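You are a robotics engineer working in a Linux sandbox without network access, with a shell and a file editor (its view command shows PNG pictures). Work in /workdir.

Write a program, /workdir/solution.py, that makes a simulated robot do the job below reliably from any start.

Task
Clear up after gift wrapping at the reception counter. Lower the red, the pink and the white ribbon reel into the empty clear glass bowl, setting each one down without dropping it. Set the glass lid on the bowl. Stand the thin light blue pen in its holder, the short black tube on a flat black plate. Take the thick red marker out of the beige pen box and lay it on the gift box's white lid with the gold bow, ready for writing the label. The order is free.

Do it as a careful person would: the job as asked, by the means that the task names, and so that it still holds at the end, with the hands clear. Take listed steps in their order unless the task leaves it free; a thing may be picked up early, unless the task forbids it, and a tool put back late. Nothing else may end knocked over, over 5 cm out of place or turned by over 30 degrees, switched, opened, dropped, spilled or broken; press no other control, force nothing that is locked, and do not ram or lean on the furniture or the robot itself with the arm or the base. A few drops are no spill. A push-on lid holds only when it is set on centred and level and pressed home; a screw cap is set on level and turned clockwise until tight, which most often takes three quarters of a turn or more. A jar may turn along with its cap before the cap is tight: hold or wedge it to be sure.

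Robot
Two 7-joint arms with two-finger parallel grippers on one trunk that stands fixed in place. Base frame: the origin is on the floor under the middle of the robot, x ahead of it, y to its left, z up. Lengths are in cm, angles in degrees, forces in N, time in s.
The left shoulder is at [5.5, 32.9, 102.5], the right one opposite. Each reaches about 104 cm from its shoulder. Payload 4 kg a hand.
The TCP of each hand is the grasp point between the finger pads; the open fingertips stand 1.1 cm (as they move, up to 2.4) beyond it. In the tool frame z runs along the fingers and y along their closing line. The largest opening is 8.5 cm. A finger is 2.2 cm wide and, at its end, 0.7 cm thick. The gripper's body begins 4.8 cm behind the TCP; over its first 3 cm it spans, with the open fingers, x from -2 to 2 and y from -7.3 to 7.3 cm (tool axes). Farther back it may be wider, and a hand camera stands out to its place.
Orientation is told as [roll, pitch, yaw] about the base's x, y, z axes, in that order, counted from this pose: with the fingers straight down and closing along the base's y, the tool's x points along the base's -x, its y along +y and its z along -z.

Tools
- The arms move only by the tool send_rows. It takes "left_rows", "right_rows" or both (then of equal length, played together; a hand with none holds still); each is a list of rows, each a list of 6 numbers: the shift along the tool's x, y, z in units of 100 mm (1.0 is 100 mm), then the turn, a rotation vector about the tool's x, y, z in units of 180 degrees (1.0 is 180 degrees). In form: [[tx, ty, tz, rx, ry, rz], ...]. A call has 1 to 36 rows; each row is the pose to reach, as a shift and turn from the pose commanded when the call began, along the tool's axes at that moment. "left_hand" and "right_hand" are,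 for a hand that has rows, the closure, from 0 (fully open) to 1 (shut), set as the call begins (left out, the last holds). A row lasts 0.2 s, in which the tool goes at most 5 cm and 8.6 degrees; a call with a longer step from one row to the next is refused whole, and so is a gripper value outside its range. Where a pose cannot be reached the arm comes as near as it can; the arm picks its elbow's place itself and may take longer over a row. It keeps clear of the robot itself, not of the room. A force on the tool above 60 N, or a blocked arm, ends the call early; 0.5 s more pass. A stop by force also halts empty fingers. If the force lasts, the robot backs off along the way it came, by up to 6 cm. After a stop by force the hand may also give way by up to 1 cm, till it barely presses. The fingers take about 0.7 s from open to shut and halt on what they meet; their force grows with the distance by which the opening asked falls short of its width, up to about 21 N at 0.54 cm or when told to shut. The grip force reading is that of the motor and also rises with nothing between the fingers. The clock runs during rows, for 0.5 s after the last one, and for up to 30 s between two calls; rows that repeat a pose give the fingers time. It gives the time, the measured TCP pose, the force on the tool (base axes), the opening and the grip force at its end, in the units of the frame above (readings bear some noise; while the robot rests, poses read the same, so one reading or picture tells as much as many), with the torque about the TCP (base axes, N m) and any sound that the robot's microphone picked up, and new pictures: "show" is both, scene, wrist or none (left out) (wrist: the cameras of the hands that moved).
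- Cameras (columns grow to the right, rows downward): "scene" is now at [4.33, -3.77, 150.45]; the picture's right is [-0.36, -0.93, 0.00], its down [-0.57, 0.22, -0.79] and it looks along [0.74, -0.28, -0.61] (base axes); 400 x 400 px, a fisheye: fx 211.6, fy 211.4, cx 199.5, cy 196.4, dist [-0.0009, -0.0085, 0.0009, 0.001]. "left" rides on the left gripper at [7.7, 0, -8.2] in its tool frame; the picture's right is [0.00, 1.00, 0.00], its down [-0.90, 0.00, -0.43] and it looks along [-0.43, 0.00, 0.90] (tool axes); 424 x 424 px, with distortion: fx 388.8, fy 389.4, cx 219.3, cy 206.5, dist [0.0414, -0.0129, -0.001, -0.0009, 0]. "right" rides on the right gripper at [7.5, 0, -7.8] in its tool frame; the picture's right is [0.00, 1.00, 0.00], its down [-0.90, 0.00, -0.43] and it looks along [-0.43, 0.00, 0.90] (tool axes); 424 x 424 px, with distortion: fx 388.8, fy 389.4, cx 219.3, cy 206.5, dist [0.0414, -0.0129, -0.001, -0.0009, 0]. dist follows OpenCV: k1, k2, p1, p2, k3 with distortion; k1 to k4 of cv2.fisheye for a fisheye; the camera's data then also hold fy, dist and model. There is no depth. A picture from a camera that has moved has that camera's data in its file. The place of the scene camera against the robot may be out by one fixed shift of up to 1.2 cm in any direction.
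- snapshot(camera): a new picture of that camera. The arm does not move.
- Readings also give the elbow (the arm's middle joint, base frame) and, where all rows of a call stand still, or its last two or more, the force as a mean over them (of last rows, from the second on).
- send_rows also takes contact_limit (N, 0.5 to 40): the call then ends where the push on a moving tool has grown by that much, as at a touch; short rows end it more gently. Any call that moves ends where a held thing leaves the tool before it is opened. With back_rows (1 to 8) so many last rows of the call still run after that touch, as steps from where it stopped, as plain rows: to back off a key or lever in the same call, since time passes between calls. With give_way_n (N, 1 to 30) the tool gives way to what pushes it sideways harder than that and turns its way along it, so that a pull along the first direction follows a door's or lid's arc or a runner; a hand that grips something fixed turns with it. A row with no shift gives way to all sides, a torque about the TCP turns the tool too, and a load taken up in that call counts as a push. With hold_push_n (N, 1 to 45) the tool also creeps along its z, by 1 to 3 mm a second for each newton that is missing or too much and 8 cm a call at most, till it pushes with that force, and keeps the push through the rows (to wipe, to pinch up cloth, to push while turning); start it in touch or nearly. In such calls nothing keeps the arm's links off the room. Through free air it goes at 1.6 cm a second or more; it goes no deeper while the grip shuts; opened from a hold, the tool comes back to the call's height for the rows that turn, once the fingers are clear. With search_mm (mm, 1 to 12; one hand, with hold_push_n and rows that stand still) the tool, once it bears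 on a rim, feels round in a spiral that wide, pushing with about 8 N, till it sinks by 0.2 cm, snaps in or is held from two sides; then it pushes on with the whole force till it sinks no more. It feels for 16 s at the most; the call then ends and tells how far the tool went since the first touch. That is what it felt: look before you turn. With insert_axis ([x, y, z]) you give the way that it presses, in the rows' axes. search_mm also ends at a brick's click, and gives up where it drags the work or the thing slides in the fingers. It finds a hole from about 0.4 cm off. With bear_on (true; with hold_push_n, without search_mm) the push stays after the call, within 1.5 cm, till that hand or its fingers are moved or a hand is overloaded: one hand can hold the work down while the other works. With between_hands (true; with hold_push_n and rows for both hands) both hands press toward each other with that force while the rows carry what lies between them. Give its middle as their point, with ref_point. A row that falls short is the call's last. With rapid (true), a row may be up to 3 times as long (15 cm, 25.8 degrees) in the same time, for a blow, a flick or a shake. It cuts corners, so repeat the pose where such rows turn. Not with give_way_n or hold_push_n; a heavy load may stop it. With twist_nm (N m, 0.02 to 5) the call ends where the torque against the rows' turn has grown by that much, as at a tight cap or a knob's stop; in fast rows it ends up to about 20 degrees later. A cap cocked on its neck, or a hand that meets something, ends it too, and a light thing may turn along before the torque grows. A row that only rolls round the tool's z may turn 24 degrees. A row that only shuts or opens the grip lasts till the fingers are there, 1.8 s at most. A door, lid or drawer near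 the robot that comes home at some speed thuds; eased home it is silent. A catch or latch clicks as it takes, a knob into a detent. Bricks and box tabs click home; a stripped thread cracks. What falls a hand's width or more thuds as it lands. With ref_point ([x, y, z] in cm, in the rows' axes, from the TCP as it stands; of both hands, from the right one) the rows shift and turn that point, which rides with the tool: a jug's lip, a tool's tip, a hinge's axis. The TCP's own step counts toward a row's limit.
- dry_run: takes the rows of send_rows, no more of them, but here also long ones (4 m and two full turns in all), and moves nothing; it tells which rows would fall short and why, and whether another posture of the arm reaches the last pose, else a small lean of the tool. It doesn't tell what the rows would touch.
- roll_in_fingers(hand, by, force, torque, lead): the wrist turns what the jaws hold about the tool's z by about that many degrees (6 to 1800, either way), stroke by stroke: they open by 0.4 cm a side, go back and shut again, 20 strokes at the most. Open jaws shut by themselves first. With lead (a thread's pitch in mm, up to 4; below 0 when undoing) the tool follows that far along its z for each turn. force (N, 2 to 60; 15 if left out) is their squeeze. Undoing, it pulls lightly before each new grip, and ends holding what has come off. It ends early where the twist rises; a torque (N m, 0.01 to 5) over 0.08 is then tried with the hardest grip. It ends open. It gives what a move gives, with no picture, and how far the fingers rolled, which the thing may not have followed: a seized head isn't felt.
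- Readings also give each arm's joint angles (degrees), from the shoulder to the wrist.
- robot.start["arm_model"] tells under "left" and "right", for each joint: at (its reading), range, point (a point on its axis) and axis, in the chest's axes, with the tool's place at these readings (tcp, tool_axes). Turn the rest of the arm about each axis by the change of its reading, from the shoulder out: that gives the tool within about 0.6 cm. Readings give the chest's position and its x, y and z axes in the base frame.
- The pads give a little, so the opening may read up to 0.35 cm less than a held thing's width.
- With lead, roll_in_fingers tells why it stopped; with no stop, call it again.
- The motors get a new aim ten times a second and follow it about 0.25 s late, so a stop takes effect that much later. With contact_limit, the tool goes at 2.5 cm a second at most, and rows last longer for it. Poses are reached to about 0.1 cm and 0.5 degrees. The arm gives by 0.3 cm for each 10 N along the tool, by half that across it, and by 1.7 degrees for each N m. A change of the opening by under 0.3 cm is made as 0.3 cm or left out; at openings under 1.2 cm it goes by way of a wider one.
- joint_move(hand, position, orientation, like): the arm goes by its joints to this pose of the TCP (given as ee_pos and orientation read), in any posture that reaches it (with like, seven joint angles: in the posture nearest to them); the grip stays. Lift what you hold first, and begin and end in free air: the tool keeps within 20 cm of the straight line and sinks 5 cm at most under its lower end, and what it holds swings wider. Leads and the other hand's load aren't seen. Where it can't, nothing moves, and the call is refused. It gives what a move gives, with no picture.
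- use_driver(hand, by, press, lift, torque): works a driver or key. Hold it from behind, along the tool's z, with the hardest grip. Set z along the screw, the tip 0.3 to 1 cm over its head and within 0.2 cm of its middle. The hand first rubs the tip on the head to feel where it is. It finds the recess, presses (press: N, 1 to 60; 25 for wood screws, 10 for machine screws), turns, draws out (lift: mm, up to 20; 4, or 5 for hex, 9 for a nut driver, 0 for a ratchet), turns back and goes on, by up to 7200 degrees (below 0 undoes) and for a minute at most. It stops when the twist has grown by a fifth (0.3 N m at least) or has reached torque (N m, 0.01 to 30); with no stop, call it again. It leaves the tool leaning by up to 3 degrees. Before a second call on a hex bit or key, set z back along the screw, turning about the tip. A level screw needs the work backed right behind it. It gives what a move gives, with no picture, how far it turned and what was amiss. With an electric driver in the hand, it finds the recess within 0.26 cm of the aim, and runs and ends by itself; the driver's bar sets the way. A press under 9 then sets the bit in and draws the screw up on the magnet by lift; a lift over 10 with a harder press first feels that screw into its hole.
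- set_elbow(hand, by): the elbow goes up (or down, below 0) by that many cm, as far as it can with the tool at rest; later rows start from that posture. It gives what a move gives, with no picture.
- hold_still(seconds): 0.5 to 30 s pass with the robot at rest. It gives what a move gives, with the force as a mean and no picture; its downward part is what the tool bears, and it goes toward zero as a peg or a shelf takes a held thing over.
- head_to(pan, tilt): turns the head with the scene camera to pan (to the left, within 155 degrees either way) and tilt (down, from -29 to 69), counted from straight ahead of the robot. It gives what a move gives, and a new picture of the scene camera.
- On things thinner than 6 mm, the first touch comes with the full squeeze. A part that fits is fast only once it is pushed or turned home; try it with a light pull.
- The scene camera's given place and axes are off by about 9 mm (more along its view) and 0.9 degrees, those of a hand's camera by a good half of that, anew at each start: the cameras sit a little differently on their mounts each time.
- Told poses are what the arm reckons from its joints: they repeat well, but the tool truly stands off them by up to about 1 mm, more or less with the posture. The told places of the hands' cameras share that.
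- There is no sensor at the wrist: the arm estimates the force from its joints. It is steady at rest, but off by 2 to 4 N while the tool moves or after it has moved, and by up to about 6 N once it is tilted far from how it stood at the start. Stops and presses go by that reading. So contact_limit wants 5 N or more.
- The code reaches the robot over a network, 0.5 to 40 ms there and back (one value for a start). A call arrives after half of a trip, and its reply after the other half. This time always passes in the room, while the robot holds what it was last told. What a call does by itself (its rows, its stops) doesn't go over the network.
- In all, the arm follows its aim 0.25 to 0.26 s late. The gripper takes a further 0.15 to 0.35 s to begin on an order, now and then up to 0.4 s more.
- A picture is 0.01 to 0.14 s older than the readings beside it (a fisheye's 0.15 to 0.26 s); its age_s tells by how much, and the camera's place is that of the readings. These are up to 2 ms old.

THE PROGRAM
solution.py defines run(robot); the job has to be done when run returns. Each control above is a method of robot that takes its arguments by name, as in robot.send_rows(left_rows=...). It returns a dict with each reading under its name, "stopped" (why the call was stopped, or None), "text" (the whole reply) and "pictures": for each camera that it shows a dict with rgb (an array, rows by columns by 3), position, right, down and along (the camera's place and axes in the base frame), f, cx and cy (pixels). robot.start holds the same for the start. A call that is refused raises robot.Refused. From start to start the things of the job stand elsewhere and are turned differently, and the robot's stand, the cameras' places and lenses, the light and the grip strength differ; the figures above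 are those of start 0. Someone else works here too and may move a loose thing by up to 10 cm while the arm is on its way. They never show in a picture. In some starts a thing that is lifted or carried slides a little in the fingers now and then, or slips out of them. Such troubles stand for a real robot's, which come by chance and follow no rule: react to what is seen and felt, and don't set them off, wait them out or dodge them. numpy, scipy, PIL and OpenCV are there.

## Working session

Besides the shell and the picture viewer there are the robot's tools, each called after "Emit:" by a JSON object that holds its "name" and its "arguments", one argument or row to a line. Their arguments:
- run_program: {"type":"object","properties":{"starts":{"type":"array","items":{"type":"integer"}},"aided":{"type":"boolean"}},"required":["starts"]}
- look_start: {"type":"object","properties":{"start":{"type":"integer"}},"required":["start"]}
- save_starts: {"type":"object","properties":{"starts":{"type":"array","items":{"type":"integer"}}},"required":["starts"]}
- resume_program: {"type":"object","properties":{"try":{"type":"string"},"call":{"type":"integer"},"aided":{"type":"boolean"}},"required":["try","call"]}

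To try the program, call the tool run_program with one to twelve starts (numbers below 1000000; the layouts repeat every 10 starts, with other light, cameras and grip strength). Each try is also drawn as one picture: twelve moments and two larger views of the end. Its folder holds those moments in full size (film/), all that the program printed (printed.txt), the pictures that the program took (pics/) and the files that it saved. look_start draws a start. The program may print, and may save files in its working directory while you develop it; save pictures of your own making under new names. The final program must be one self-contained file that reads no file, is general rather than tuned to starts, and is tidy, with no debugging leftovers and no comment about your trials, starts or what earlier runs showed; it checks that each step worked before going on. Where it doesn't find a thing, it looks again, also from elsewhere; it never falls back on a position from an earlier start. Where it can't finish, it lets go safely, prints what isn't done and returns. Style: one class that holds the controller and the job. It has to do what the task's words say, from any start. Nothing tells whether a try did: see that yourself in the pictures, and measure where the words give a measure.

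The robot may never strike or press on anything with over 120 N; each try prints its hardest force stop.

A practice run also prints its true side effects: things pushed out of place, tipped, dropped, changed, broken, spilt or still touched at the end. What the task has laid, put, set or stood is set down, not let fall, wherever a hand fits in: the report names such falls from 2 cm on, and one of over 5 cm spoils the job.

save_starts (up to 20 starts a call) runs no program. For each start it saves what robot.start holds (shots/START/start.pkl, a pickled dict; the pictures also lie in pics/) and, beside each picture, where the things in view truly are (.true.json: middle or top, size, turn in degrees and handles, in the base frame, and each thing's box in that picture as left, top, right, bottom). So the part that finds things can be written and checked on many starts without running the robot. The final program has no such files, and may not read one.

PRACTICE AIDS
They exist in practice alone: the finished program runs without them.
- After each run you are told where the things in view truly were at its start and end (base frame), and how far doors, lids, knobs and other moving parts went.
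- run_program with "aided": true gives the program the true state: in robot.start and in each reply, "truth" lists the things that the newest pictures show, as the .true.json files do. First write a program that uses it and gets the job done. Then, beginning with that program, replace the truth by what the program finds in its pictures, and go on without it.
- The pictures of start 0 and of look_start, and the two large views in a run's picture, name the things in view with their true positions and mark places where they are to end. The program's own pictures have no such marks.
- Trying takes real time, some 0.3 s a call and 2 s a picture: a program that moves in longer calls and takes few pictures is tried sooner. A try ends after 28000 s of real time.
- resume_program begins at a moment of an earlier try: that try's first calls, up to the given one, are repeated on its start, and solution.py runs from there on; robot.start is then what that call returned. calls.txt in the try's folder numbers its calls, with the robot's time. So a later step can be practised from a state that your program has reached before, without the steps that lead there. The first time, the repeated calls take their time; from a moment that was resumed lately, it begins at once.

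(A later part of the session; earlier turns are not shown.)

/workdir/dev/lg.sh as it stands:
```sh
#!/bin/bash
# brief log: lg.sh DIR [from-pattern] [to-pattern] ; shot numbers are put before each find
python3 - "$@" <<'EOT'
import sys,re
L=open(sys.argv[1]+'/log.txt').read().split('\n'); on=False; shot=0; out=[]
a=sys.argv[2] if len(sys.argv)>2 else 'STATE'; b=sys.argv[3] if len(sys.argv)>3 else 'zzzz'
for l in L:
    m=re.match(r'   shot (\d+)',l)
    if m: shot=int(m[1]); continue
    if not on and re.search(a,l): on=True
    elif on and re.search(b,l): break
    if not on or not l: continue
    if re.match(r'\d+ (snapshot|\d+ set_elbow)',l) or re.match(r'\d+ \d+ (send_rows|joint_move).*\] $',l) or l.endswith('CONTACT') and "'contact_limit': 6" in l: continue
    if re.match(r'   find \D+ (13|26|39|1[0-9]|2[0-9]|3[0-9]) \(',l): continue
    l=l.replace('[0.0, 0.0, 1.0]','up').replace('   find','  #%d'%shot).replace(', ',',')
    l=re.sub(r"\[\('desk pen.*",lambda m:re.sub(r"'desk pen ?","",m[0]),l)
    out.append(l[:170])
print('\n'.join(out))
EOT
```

Emit:
{"name": "run_program", "arguments": {
  "starts": [40,42,43,44,46,47,48,49],
  "aided": true
}}

```text
start 40: the program ran to its end; ended at 423 s after 178 calls; force stops 0; side effects: none; picture: runs/014_start40/film.png
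truly, at the start (base frame, cm): ribbon spool middle [54.5, -13.0, 101.3], turned -90.0 degrees; crystal bowl middle [67.0, -11.6, 103.8], turned -90.0 degrees; ribbon spool middle [56.0, -22.0, 101.3], turned -90.0 degrees; ribbon spool middle [70.9, 23.8, 101.3], turned 5.0 degrees; crystal lid middle [73.0, 9.0, 105.0], turned -90.0 degrees; desk pen middle [58.0, -4.8, 100.5], turned 0.0 degrees; penstand top [73.3, -26.2, 101.2], turned -134.0 degrees; marker pen middle [75.5, -37.3, 108.6], turned -90.0 degrees; gift box lid middle [63.5, -46.4, 105.7], turned -85.0 degrees; ball timer top middle [59.0, -31.2, 105.8], turned to 0.0 degrees (shut 0.0, open 330.0); red ball timer middle [59.0, -31.2, 102.0], turned -90.0 degrees; magazine middle [78.0, 40.5, 109.0], turned -15.0 degrees; appointment folder middle [79.0, 40.5, 110.2], turned -16.0 degrees; magazine middle [79.0, 42.5, 108.3], turned -24.0 degrees
truly, at the end (base frame, cm): ribbon spool middle [69.9, -14.0, 101.8], turned -135.0 degrees; crystal bowl middle [67.0, -11.6, 103.8], turned -90.0 degrees; ribbon spool middle [65.8, -11.6, 101.8], turned 15.0 degrees; ribbon spool middle [67.1, -6.7, 101.8], turned 50.0 degrees; crystal lid middle [67.1, -11.8, 112.5], turned -100.0 degrees; desk pen middle [73.6, -26.7, 110.0], turned -106.0 degrees; penstand top [73.3, -26.2, 101.2], turned -134.0 degrees; marker pen middle [62.8, -45.9, 108.9], turned 139.0 degrees; gift box lid middle [63.5, -46.4, 105.7], turned -85.0 degrees; ball timer top middle [59.0, -31.2, 105.8], turned to 0.0 degrees (shut 0.0, open 330.0); red ball timer middle [59.0, -31.2, 102.0], turned -90.0 degrees; chocolate gift box middle [63.5, -46.4, 102.5], turned -85.0 degrees; magazine middle [78.0, 40.5, 109.0], turned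 -15.0 degrees; appointment folder middle [79.0, 40.5, 110.2], turned -16.0 degrees; marker pen middle [78.0, -34.8, 108.9], turned -90.0 degrees; magazine middle [79.0, 42.5, 108.3], turned -24.0 degrees
truly, parts that move: ball timer top turns from 0 (shut) to 330 (open) degrees: 0 at the start, 0 to 0 on the way, 0 at the end
All done.

start 42: the program ran to its end; ended at 438 s after 180 calls; force stops 0; side effects: none; picture: runs/014_start42/film.png
truly, at the start (base frame, cm): ribbon spool middle [57.7, -15.9, 101.3], turned 46.0 degrees; crystal bowl middle [72.0, -11.6, 103.8], turned -90.0 degrees; ribbon spool middle [61.0, -22.0, 101.3], turned -90.0 degrees; ribbon spool middle [60.1, 8.6, 101.3], turned -157.0 degrees; crystal lid middle [75.6, 9.6, 105.0], turned -173.0 degrees; desk pen middle [63.0, -4.8, 100.5], turned 0.0 degrees; penstand top [74.4, -26.2, 101.2], turned 71.0 degrees; marker pen middle [80.5, -37.3, 108.6], turned -90.0 degrees; gift box lid middle [68.5, -46.4, 105.7], turned -85.0 degrees; ball timer top middle [64.0, -31.2, 105.8], turned to 0.0 degrees (shut 0.0, open 330.0); red ball timer middle [64.0, -31.2, 102.0], turned -90.0 degrees
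truly, at the end (base frame, cm): ribbon spool middle [75.6, -12.7, 101.8], turned 66.0 degrees; crystal bowl middle [72.0, -11.6, 103.8], turned -90.0 degrees; ribbon spool middle [70.7, -11.4, 101.8], turned -70.0 degrees; ribbon spool middle [73.5, -6.6, 101.8], turned -82.0 degrees; crystal lid middle [72.1, -11.6, 112.5], turned 162.0 degrees; desk pen middle [74.9, -27.0, 109.9], turned -122.0 degrees; penstand top [74.4, -26.2, 101.2], turned 71.0 degrees; marker pen middle [68.3, -46.1, 108.9], turned 30.0 degrees; gift box lid middle [68.8, -46.1, 105.7], turned -86.0 degrees; ball timer top middle [64.0, -31.2, 105.8], turned to 0.0 degrees (shut 0.0, open 330.0); red ball timer middle [64.0, -31.2, 102.0], turned -90.0 degrees; chocolate gift box middle [68.7, -46.2, 102.5], turned -86.0 degrees
truly, parts that move: ball timer top turns from 0 (shut) to 330 (open) degrees: 0 at the start, 0 to 0 on the way, 0 at the end
All done.

start 43: the program ran to its end; ended at 479 s after 203 calls; force stops 0; side effects: none; picture: runs/014_start43/film.png
truly, at the start (base frame, cm): ribbon spool middle [59.5, -13.0, 101.3], turned -90.0 degrees; crystal bowl middle [72.0, -11.6, 103.8], turned -90.0 degrees; ribbon spool middle [61.0, -22.0, 101.3], turned -90.0 degrees; ribbon spool middle [58.5, -3.9, 101.3], turned -14.0 degrees; crystal lid middle [80.3, 10.2, 105.0], turned 167.0 degrees; desk pen middle [63.0, -4.8, 100.5], turned 0.0 degrees; penstand top [76.0, -26.5, 101.2], turned -90.0 degrees; gift box lid middle [68.5, -46.4, 105.7], turned -85.0 degrees; appointment folder middle [84.0, 40.5, 110.2], turned -16.0 degrees; magazine middle [84.0, 42.5, 108.3], turned -24.0 degrees; style book middle [86.0, 45.7, 105.5],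 turned -18.0 degrees; style book middle [86.0, 46.1, 103.3], turned -23.0 degrees; style book middle [86.0, 46.5, 101.1], turned -28.0 degrees; ball timer top middle [64.0, -31.2, 105.8], turned to 0.0 degrees (shut 0.0, open 330.0); red ball timer middle [64.0, -31.2, 102.0], turned -90.0 degrees
truly, at the end (base frame, cm): ribbon spool middle [75.5, -13.0, 101.8], turned -105.0 degrees; crystal bowl middle [72.0, -11.6, 103.8], turned -90.0 degrees; ribbon spool middle [74.9, -7.6, 101.8], turned -5.0 degrees; ribbon spool middle [70.8, -11.6, 101.8], turned -14.0 degrees; crystal lid middle [71.9, -11.6, 112.5], turned 151.0 degrees; desk pen middle [75.8, -26.9, 110.0], turned 175.0 degrees; penstand top [76.0, -26.5, 101.2], turned -90.0 degrees; marker pen middle [68.2, -46.2, 108.9], turned 30.0 degrees; gift box lid middle [68.8, -46.1, 105.7], turned -86.0 degrees; ball timer top middle [64.0, -31.2, 105.8], turned to 0.0 degrees (shut 0.0, open 330.0); red ball timer middle [64.0, -31.2, 102.0], turned -90.0 degrees; chocolate gift box middle [68.7, -46.2, 102.5], turned -86.0 degrees
truly, parts that move: ball timer top turns from 0 (shut) to 330 (open) degrees: 0 at the start, 0 to 0 on the way, 0 at the end
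All done.

start 44: the program ran to its end; ended at 475 s after 197 calls; force stops 0; side effects: none; picture: runs/014_start44/film.png
truly, at the start (base frame, cm): ribbon spool middle [58.0, -10.4, 101.3], turned 4.0 degrees; crystal bowl middle [75.7, -12.0, 103.8], turned -177.0 degrees; ribbon spool middle [62.9, -21.1, 101.3], turned -28.0 degrees; ribbon spool middle [86.6, 22.2, 101.3], turned 157.0 degrees; crystal lid middle [78.0, 9.0, 105.0], turned -90.0 degrees; desk pen middle [63.0, -4.8, 100.5], turned 0.0 degrees; penstand top [78.6, -26.5, 101.2], turned 102.0 degrees; marker pen middle [80.5, -37.3, 108.6], turned -90.0 degrees; gift box lid middle [68.5, -46.3, 105.7], turned -85.0 degrees; appointment folder middle [84.0, 40.5, 110.2], turned -16.0 degrees; magazine middle [84.0, 42.5, 108.3], turned -24.0 degrees; style book middle [86.0, 45.7, 105.5], turned -18.0 degrees; magazine middle [86.0, 46.5, 106.9], turned -24.0 degrees; style book middle [86.0, 46.1, 103.3], turned -23.0 degrees; style book middle [86.0, 46.5, 101.1], turned -28.0 degrees; ball timer top middle [64.0, -31.2, 105.8], turned to 0.0 degrees (shut 0.0, open 330.0)
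truly, at the end (base frame, cm): ribbon spool middle [76.7, -12.0, 101.8], turned 4.0 degrees; crystal bowl middle [75.7, -12.0, 103.8], turned -177.0 degrees; ribbon spool middle [79.7, -15.0, 101.8], turned -23.0 degrees; ribbon spool middle [78.6, -8.0, 101.8], turned 156.0 degrees; crystal lid middle [75.6, -12.1, 112.5], turned -105.0 degrees; desk pen middle [79.2, -25.7, 109.9], turned -147.0 degrees; penstand top [78.6, -26.5, 101.2], turned 102.0 degrees; marker pen middle [67.1, -46.8, 108.9], turned 137.0 degrees; gift box lid middle [68.6, -46.3, 105.7], turned -85.0 degrees; ball timer top middle [64.0, -31.2, 105.8], turned to 0.0 degrees (shut 0.0, open 330.0); red ball timer middle [64.0, -31.2, 102.0], turned -90.0 degrees; chocolate gift box middle [68.5, -46.3, 102.5], turned -85.0 degrees
truly, parts that move: ball timer top turns from 0 (shut) to 330 (open) degrees: 0 at the start, 0 to 0 on the way, 0 at the end
All done.

start 46: the program ran to its end; ended at 450 s after 183 calls; force stops 0; side effects: none; picture: runs/014_start46/film.png
truly, at the start (base frame, cm): ribbon spool middle [52.7, -15.2, 101.3], turned 74.0 degrees; crystal bowl middle [67.0, -11.6, 103.8], turned -90.0 degrees; ribbon spool middle [56.0, -22.0, 101.3], turned -90.0 degrees; ribbon spool middle [53.0, -6.6, 101.3], turned 14.0 degrees; crystal lid middle [73.0, 9.0, 105.0], turned -90.0 degrees; desk pen middle [58.0, -4.8, 100.5], turned 0.0 degrees; penstand top [76.8, -26.4, 101.2], turned 105.0 degrees; marker pen middle [75.5, -37.3, 108.6], turned -90.0 degrees; gift box lid middle [63.5, -46.4, 105.7], turned -85.0 degrees; ball timer top middle [59.0, -31.2, 105.8], turned to 0.0 degrees (shut 0.0, open 330.0); red ball timer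 middle [59.0, -31.2, 102.0], turned -90.0 degrees; magazine middle [78.0, 40.5, 109.0], turned -15.0 degrees; appointment folder middle [79.0, 40.5, 110.2], turned -16.0 degrees; magazine middle [79.0, 42.5, 108.3], turned -24.0 degrees; magazine middle [80.0, 44.5, 107.6], turned -15.0 degrees
truly, at the end (base frame, cm): ribbon spool middle [69.8, -13.9, 101.8], turned 29.0 degrees; crystal bowl middle [67.0, -11.6, 103.8], turned -90.0 degrees; ribbon spool middle [65.9, -11.5, 101.8], turned 15.0 degrees; ribbon spool middle [68.8, -8.3, 101.8], turned 74.0 degrees; crystal lid middle [67.0, -11.6, 112.5], turned -100.0 degrees; desk pen middle [77.6, -26.7, 109.9], turned -151.0 degrees; penstand top [76.8, -26.4, 101.2], turned 105.0 degrees; marker pen middle [63.4, -46.4, 108.9], turned 45.0 degrees; gift box lid middle [63.5, -46.4, 105.7], turned -85.0 degrees; ball timer top middle [59.0, -31.2, 105.8], turned to 0.0 degrees (shut 0.0, open 330.0); red ball timer middle [59.0, -31.2, 102.0], turned -90.0 degrees; chocolate gift box middle [63.5, -46.4, 102.5], turned -85.0 degrees; magazine middle [78.0, 40.5, 109.0], turned -15.0 degrees; appointment folder middle [79.0, 40.5, 110.2], turned -16.0 degrees; marker pen middle [78.0, -34.8, 108.9], turned -90.0 degrees; magazine middle [79.0, 42.5, 108.3], turned -24.0 degrees
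truly, parts that move: ball timer top turns from 0 (shut) to 330 (open) degrees: 0 at the start, 0 to 0 on the way, 0 at the end
All done.

start 47: the program ran to its end; ended at 457 s after 199 calls; force stops 0; side effects: none; picture: runs/014_start47/film.png
truly, at the start (base frame, cm): ribbon spool middle [54.5, -18.0, 101.3], turned -90.0 degrees; crystal bowl middle [67.0, -16.6, 103.8], turned -90.0 degrees; ribbon spool middle [56.0, -27.0, 101.3], turned -90.0 degrees; ribbon spool middle [60.9, 21.0, 101.3], turned -34.0 degrees; crystal lid middle [73.0, 4.0, 105.0], turned -90.0 degrees; desk pen middle [58.0, -9.8, 100.5], turned 0.0 degrees; penstand top [73.8, -31.0, 101.2], turned 129.0 degrees; gift box lid middle [63.5, -51.4, 105.7], turned -85.0 degrees; ball timer top middle [59.0, -36.2, 105.8], turned to 0.0 degrees (shut 0.0, open 330.0); red ball timer middle [59.0, -36.2, 102.0], turned -90.0 degrees; magazine middle [78.0, 35.5, 109.0], turned -15.0 degrees; appointment folder middle [79.0, 35.5, 110.2], turned -16.0 degrees; magazine middle [79.0, 37.5, 108.3], turned -24.0 degrees; magazine middle [80.0, 39.5, 107.6], turned -15.0 degrees; magazine middle [81.0, 41.5, 106.9], turned -24.0 degrees; style book middle [81.0, 40.7, 105.5], turned -18.0 degrees
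truly, at the end (base frame, cm): ribbon spool middle [67.6, -17.6, 101.8], turned -125.0 degrees; crystal bowl middle [67.0, -16.6, 103.8], turned -90.0 degrees; ribbon spool middle [67.2, -11.5, 101.8], turned 20.0 degrees; ribbon spool middle [71.9, -16.4, 101.8], turned -54.0 degrees; crystal lid middle [67.3, -16.5, 112.5], turned -95.0 degrees; desk pen middle [74.0, -31.8, 109.9], turned -150.0 degrees; penstand top [73.8, -31.0, 101.2], turned 129.0 degrees; marker pen middle [63.4, -51.4, 108.9], turned 45.0 degrees; gift box lid middle [63.5, -51.4, 105.7], turned -85.0 degrees; ball timer top middle [59.0, -36.2, 105.8], turned to 0.0 degrees (shut 0.0, open 330.0); red ball timer middle [59.0, -36.2, 102.0], turned -90.0 degrees; chocolate gift box middle [63.5, -51.4, 102.5], turned -85.0 degrees; marker pen middle [78.0, -39.8, 108.9], turned -90.0 degrees; magazine middle [78.0, 35.5, 109.0], turned -15.0 degrees; appointment folder middle [79.0, 35.5, 110.2], turned -16.0 degrees; magazine middle [79.0, 37.5, 108.3], turned -24.0 degrees
truly, parts that move: ball timer top turns from 0 (shut) to 330 (open) degrees: 0 at the start, 0 to 0 on the way, 0 at the end
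All done.

start 48: the program ran to its end; ended at 548 s after 221 calls; force stops 0; side effects: none; picture: runs/014_start48/film.png
truly, at the start (base frame, cm): ribbon spool middle [59.5, -13.0, 101.3], turned -90.0 degrees; crystal bowl middle [72.0, -11.6, 103.8], turned -90.0 degrees; ribbon spool middle [61.0, -22.0, 101.3], turned -90.0 degrees; ribbon spool middle [71.5, 24.8, 101.3], turned -152.0 degrees; crystal lid middle [78.0, 9.0, 105.0], turned -90.0 degrees; desk pen middle [63.0, -4.8, 100.5], turned 0.0 degrees; penstand top [81.6, -26.2, 101.2], turned 134.0 degrees; marker pen middle [80.5, -37.3, 108.6], turned -90.0 degrees; gift box lid middle [68.5, -46.4, 105.7], turned -85.0 degrees; ball timer top middle [64.0, -31.2, 105.8], turned to 0.0 degrees (shut 0.0, open 330.0); red ball timer middle [64.0, -31.2, 102.0], turned -90.0 degrees
truly, at the end (base frame, cm): ribbon spool middle [75.4, -12.8, 101.8], turned -105.0 degrees; crystal bowl middle [72.0, -11.6, 103.8], turned -90.0 degrees; ribbon spool middle [75.0, -7.5, 101.8], turned -5.0 degrees; ribbon spool middle [70.8, -11.5, 101.8], turned 168.0 degrees; crystal lid middle [72.1, -11.5, 112.5], turned -105.0 degrees; desk pen middle [81.5, -26.3, 110.0], turned -11.0 degrees; penstand top [81.6, -26.2, 101.2], turned 134.0 degrees; marker pen middle [68.3, -46.3, 108.9], turned 135.0 degrees; gift box lid middle [68.5, -46.4, 105.7], turned -85.0 degrees; ball timer top middle [64.0, -31.2, 105.8], turned to 0.0 degrees (shut 0.0, open 330.0); red ball timer middle [64.0, -31.2, 102.0], turned -90.0 degrees; chocolate gift box middle [68.5, -46.4, 102.5], turned -85.0 degrees
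truly, parts that move: ball timer top turns from 0 (shut) to 330 (open) degrees: 0 at the start, 0 to 0 on the way, 0 at the end
All done.

start 49: the program ran to its end; ended at 443 s after 190 calls; force stops 0; side effects: none; picture: runs/014_start49/film.png
truly, at the start (base frame, cm): ribbon spool middle [53.1, -9.1, 101.3], turned 111.0 degrees; crystal bowl middle [70.6, -10.7, 103.8], turned -93.0 degrees; ribbon spool middle [56.9, -20.0, 101.3], turned 45.0 degrees; ribbon spool middle [76.8, 22.7, 101.3], turned -153.0 degrees; crystal lid middle [73.0, 9.0, 105.0], turned -90.0 degrees; desk pen middle [58.0, -4.8, 100.5], turned 0.0 degrees; penstand top [71.0, -26.5, 101.2], turned -90.0 degrees; gift box lid middle [63.5, -46.4, 105.7], turned -85.0 degrees; appointment folder middle [79.0, 40.5, 110.2], turned -16.0 degrees; magazine middle [79.0, 42.5, 108.3], turned -24.0 degrees; style book middle [81.0, 45.7, 105.5], turned -18.0 degrees; style book middle [81.0, 46.1, 103.3], turned -23.0 degrees; style book middle [81.0, 46.5, 101.1], turned -28.0 degrees; ball timer top middle [59.0, -31.2, 105.8], turned to 0.0 degrees (shut 0.0, open 330.0); red ball timer middle [59.0, -31.2, 102.0], turned -90.0 degrees
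truly, at the end (base frame, cm): ribbon spool middle [75.3, -12.3, 101.8], turned 96.0 degrees; crystal bowl middle [70.6, -10.7, 103.8], turned -93.0 degrees; ribbon spool middle [71.2, -11.7, 101.8], turned 56.0 degrees; ribbon spool middle [71.3, -7.0, 101.8], turned -153.0 degrees; crystal lid middle [70.4, -10.8, 112.5], turned -100.0 degrees; desk pen middle [70.3, -26.5, 109.9], turned -105.0 degrees; penstand top [71.0, -26.5, 101.2], turned -90.0 degrees; marker pen middle [63.5, -46.0, 108.9], turned 60.0 degrees; gift box lid middle [63.4, -46.5, 105.7], turned -84.0 degrees; ball timer top middle [59.0, -31.2, 105.8], turned to 0.0 degrees (shut 0.0, open 330.0); red ball timer middle [59.0, -31.2, 102.0], turned -90.0 degrees; chocolate gift box middle [63.4, -46.4, 102.5], turned -85.0 degrees; magazine middle [78.0, 40.5, 109.0], turned -15.0 degrees; appointment folder middle [79.0, 40.5, 110.2], turned -16.0 degrees; marker pen middle [78.0, -34.8, 108.9], turned -90.0 degrees; magazine middle [79.0, 42.5, 108.3], turned -24.0 degrees
truly, parts that move: ball timer top turns from 0 (shut) to 330 (open) degrees: 0 at the start, 0 to 0 on the way, 0 at the end
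All done.
```

```bash
cd /workdir; cp -r parts /workdir/parts_v14; for n in 40 42 43 44 46 47 48 49; do echo "== $n: $(grep -c PLAN runs/014_start$n/log.txt) plans, $(tail -1 runs/014_start$n/log.txt)"; echo "grip $(grep '   grip' runs/014_start$n/log.txt | awk '{printf "%s ",$2}') touch $(grep '   touch' runs/014_start$n/log.txt | awk '{printf "%s ",$2}')"; dev/lg.sh runs/014_start$n STATE | grep -E 'MISHAP|None \[|EXTRA|stopped|sight|RELAY| lid [12]' | cut -c1-140; done
```

```text
== 40: 6 plans, END real 771s sim 423s calls 178 shots 43
grip 3.48 3.43 3.51 1.81 1.0 3.05  touch 0.06 0.1 0.11 -0.28 -0.35 None -0.29 0.12 
   sight [73.43,-26.32,114.83] 0.08 tilt 0.4 [(',[73.3,-26.2,115.0],180),(stand',[73.3,-26.2,102.4],0)]
   sight [73.37,-26.33,109.84] 0.07 tilt 0.6 [(',[73.3,-26.3,110.0],179),(stand',[73.3,-26.2,102.4],0)]
  #35 lid 1 ([73.13,8.92,100.07],up) [0.38]
  #38 lid 2 ([67.24,-11.9,107.57],up) [0.23,0.35]
== 42: 6 plans, END real 814s sim 438s calls 180 shots 43
grip 3.54 3.43 3.57 1.8 0.99 3.03  touch 0.01 0.09 0.02 -0.34 -0.39 None -0.21 0.05 
   sight [74.3,-26.11,114.42] 0.13 tilt 0.3 [(',[74.3,-26.1,114.5],179),(stand',[74.4,-26.2,102.4],0)]
   sight [74.41,-26.21,109.93] 0.11 tilt 0.4 [(',[74.4,-26.2,110.0],179),(stand',[74.4,-26.2,102.4],0)]
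  #35 lid 1 ([75.68,9.56,100.13],up) [0.33]
  #38 lid 2 ([72.2,-11.59,107.63],up) [0.21,0.3]
== 43: 7 plans, END real 883s sim 479s calls 203 shots 46
grip 3.46 3.52 3.49 1.79 0.0 0.99 3.04  touch 0.07 0.06 0.01 -0.24 -0.38 -0.39 None -0.21 -0.06 
   sight [75.93,-26.42,115.0] 0.15 tilt 0.2 [(',[75.9,-26.4,115.1],180),(stand',[76.0,-26.5,102.4],0)]
   sight [75.97,-26.56,109.86] 0.06 tilt 0.1 [(',[75.9,-26.5,110.0],180),(stand',[76.0,-26.5,102.4],0)]
  #38 lid 1 ([80.33,10.24,100.11],up) [0.31]
  #41 lid 2 ([71.92,-11.63,107.61],up) [0.28,0.27]
== 44: 7 plans, END real 892s sim 475s calls 197 shots 45
grip 3.51 3.51 3.55 3.55 1.79 1.01 3.04  touch 0.03 0.02 -0.0 0.01 -1.35 -0.35 None -0.22 -0.04 
PLAN white reel left RELAY (az35 t45 s-0) -> (az15 t45 s0) [68.0,22.5,101.4] e 0.11 0.12 3s
   sight [78.35,-26.46,114.72] 0.2 tilt 1.5 [(',[78.4,-26.5,114.8],179),(stand',[78.6,-26.5,102.4],0)]
   sight [78.46,-26.61,109.85] 0.11 tilt 0.9 [(',[78.5,-26.6,110.0],179),(stand',[78.6,-26.5,102.4],0)]
  #37 lid 1 ([77.82,9.05,100.1],up) [0.4]
  #38 bowl 1 None [0.18]
  #40 lid 2 ([75.51,-12.05,107.6],up) [0.23,0.34]
== 46: 6 plans, END real 854s sim 450s calls 183 shots 43
grip 3.43 3.43 3.47 1.79 1.01 3.04  touch 0.03 -0.01 0.07 -0.04 -0.28 None -0.29 0.16 
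   sight [76.87,-26.42,114.63] 0.09 tilt 0.4 [(',[76.8,-26.3,114.9],179),(stand',[76.8,-26.4,102.4],0)]
   sight [76.72,-26.56,109.8] 0.07 tilt 0.3 [(',[76.6,-26.5,110.0],180),(stand',[76.8,-26.4,102.4],0)]
  #35 lid 1 ([73.0,8.95,100.01],up) [0.42]
  #38 lid 2 ([67.03,-11.7,107.51],up) [0.21,0.34]
== 47: 6 plans, END real 837s sim 457s calls 199 shots 43
grip 3.48 3.44 3.44 1.8 1.0 3.04  touch 0.03 0.07 0.06 0.03 -0.36 0.04 0.05 0.01 0.04 0.02 None 0.04 -0.0 
   sight [73.87,-30.9,114.83] 0.13 tilt 0.9 [(',[73.9,-30.8,114.8],179),(stand',[73.8,-31.0,102.4],0)]
   sight [73.69,-31.12,109.98] 0.33 tilt 1.9 [(',[73.7,-31.1,110.0],178),(stand',[73.8,-31.0,102.4],0)]
  #35 lid 1 ([73.09,4.04,99.98],up) [0.38]
  #38 lid 2 ([67.41,-16.44,107.48],up) [0.21,0.3]
== 48: 8 plans, END real 995s sim 548s calls 221 shots 48
grip 3.44 3.52 3.44 3.47 1.79 0.99 0.99 3.04  touch 0.09 0.02 0.04 -0.02 -0.02 -0.23 -0.13 -0.22 None -0.15 0.19 
PLAN white reel left RELAY (az50 t30 s0) -> (az45 t30 s-0) [63.0,7.5,101.3] e 1.23 0.59 3s
PLAN pen left RELAY (az-90 t30 s-180) -> (az60 t30 s-180) [65.5,17.5,100.5] e 1.20 1.36 1s
   sight [81.7,-26.15,114.72] 0.22 tilt 0.6 [(',[81.6,-26.3,114.9],179),(stand',[81.6,-26.2,102.4],0)]
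   sight [81.44,-26.34,109.75] 0.32 tilt 0.4 [(',[81.6,-26.3,110.0],180),(stand',[81.6,-26.2,102.4],0)]
  #40 lid 1 ([77.99,8.97,99.97],up) [0.39]
  #43 lid 2 ([72.22,-11.61,107.47],up) [0.27,0.27]
   EXTRA [('right hand out of reach,approached as far as the arm can','row 12 (row 12: joint 1 at its end (1 is at the shoulder); short by 0
   EXTRA [('right hand out of reach,approached as far as the arm can','row 1')]
== 49: 7 plans, END real 798s sim 443s calls 190 shots 45
grip 3.43 3.55 3.43 3.51 1.79 1.01 3.04  touch 0.02 0.04 0.05 0.0 0.15 -0.25 None -0.2 -0.01 
PLAN white reel left RELAY (az45 t35 s0) -> (az15 t35 s0) [63.0,22.5,101.3] e 0.91 1.01 4s
   sight [70.81,-26.55,114.41] 0.28 tilt 0.6 [(',[70.8,-26.6,114.6],180),(stand',[71.0,-26.5,102.4],0)]
   sight [71.03,-26.43,109.83] 0.08 tilt 0.5 [(',[71.0,-26.5,110.0],179),(stand',[71.0,-26.5,102.4],0)]
  #37 lid 1 ([73.01,8.95,100.0],up) [0.44]
  #40 lid 2 ([70.47,-10.81,107.5],up) [0.22,0.36]
```

```bash
cd /workdir && ls && cat build.sh && wc -l parts/*.py
```

```text
__pycache__
build.sh
dev
parts
parts_v14
pics
runs
shots
solution.py
start0
tab.py
#!/bin/bash
# build.sh: final file; build.sh X: with the debug tail and dev/X.py
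cd /workdir
if [ -z "$1" ]; then cat parts/[a-z]*.py > solution.py; else cat parts/[a-y]*.py dev/tail.py dev/$1.py > solution.py; fi
python3 -m py_compile solution.py
  446 parts/a_head.py
  249 parts/b_motion.py
  240 parts/c_vision.py
  329 parts/d_find.py
  179 parts/e_plan.py
  365 parts/f_job.py
    4 parts/z_run.py
 1812 total
```

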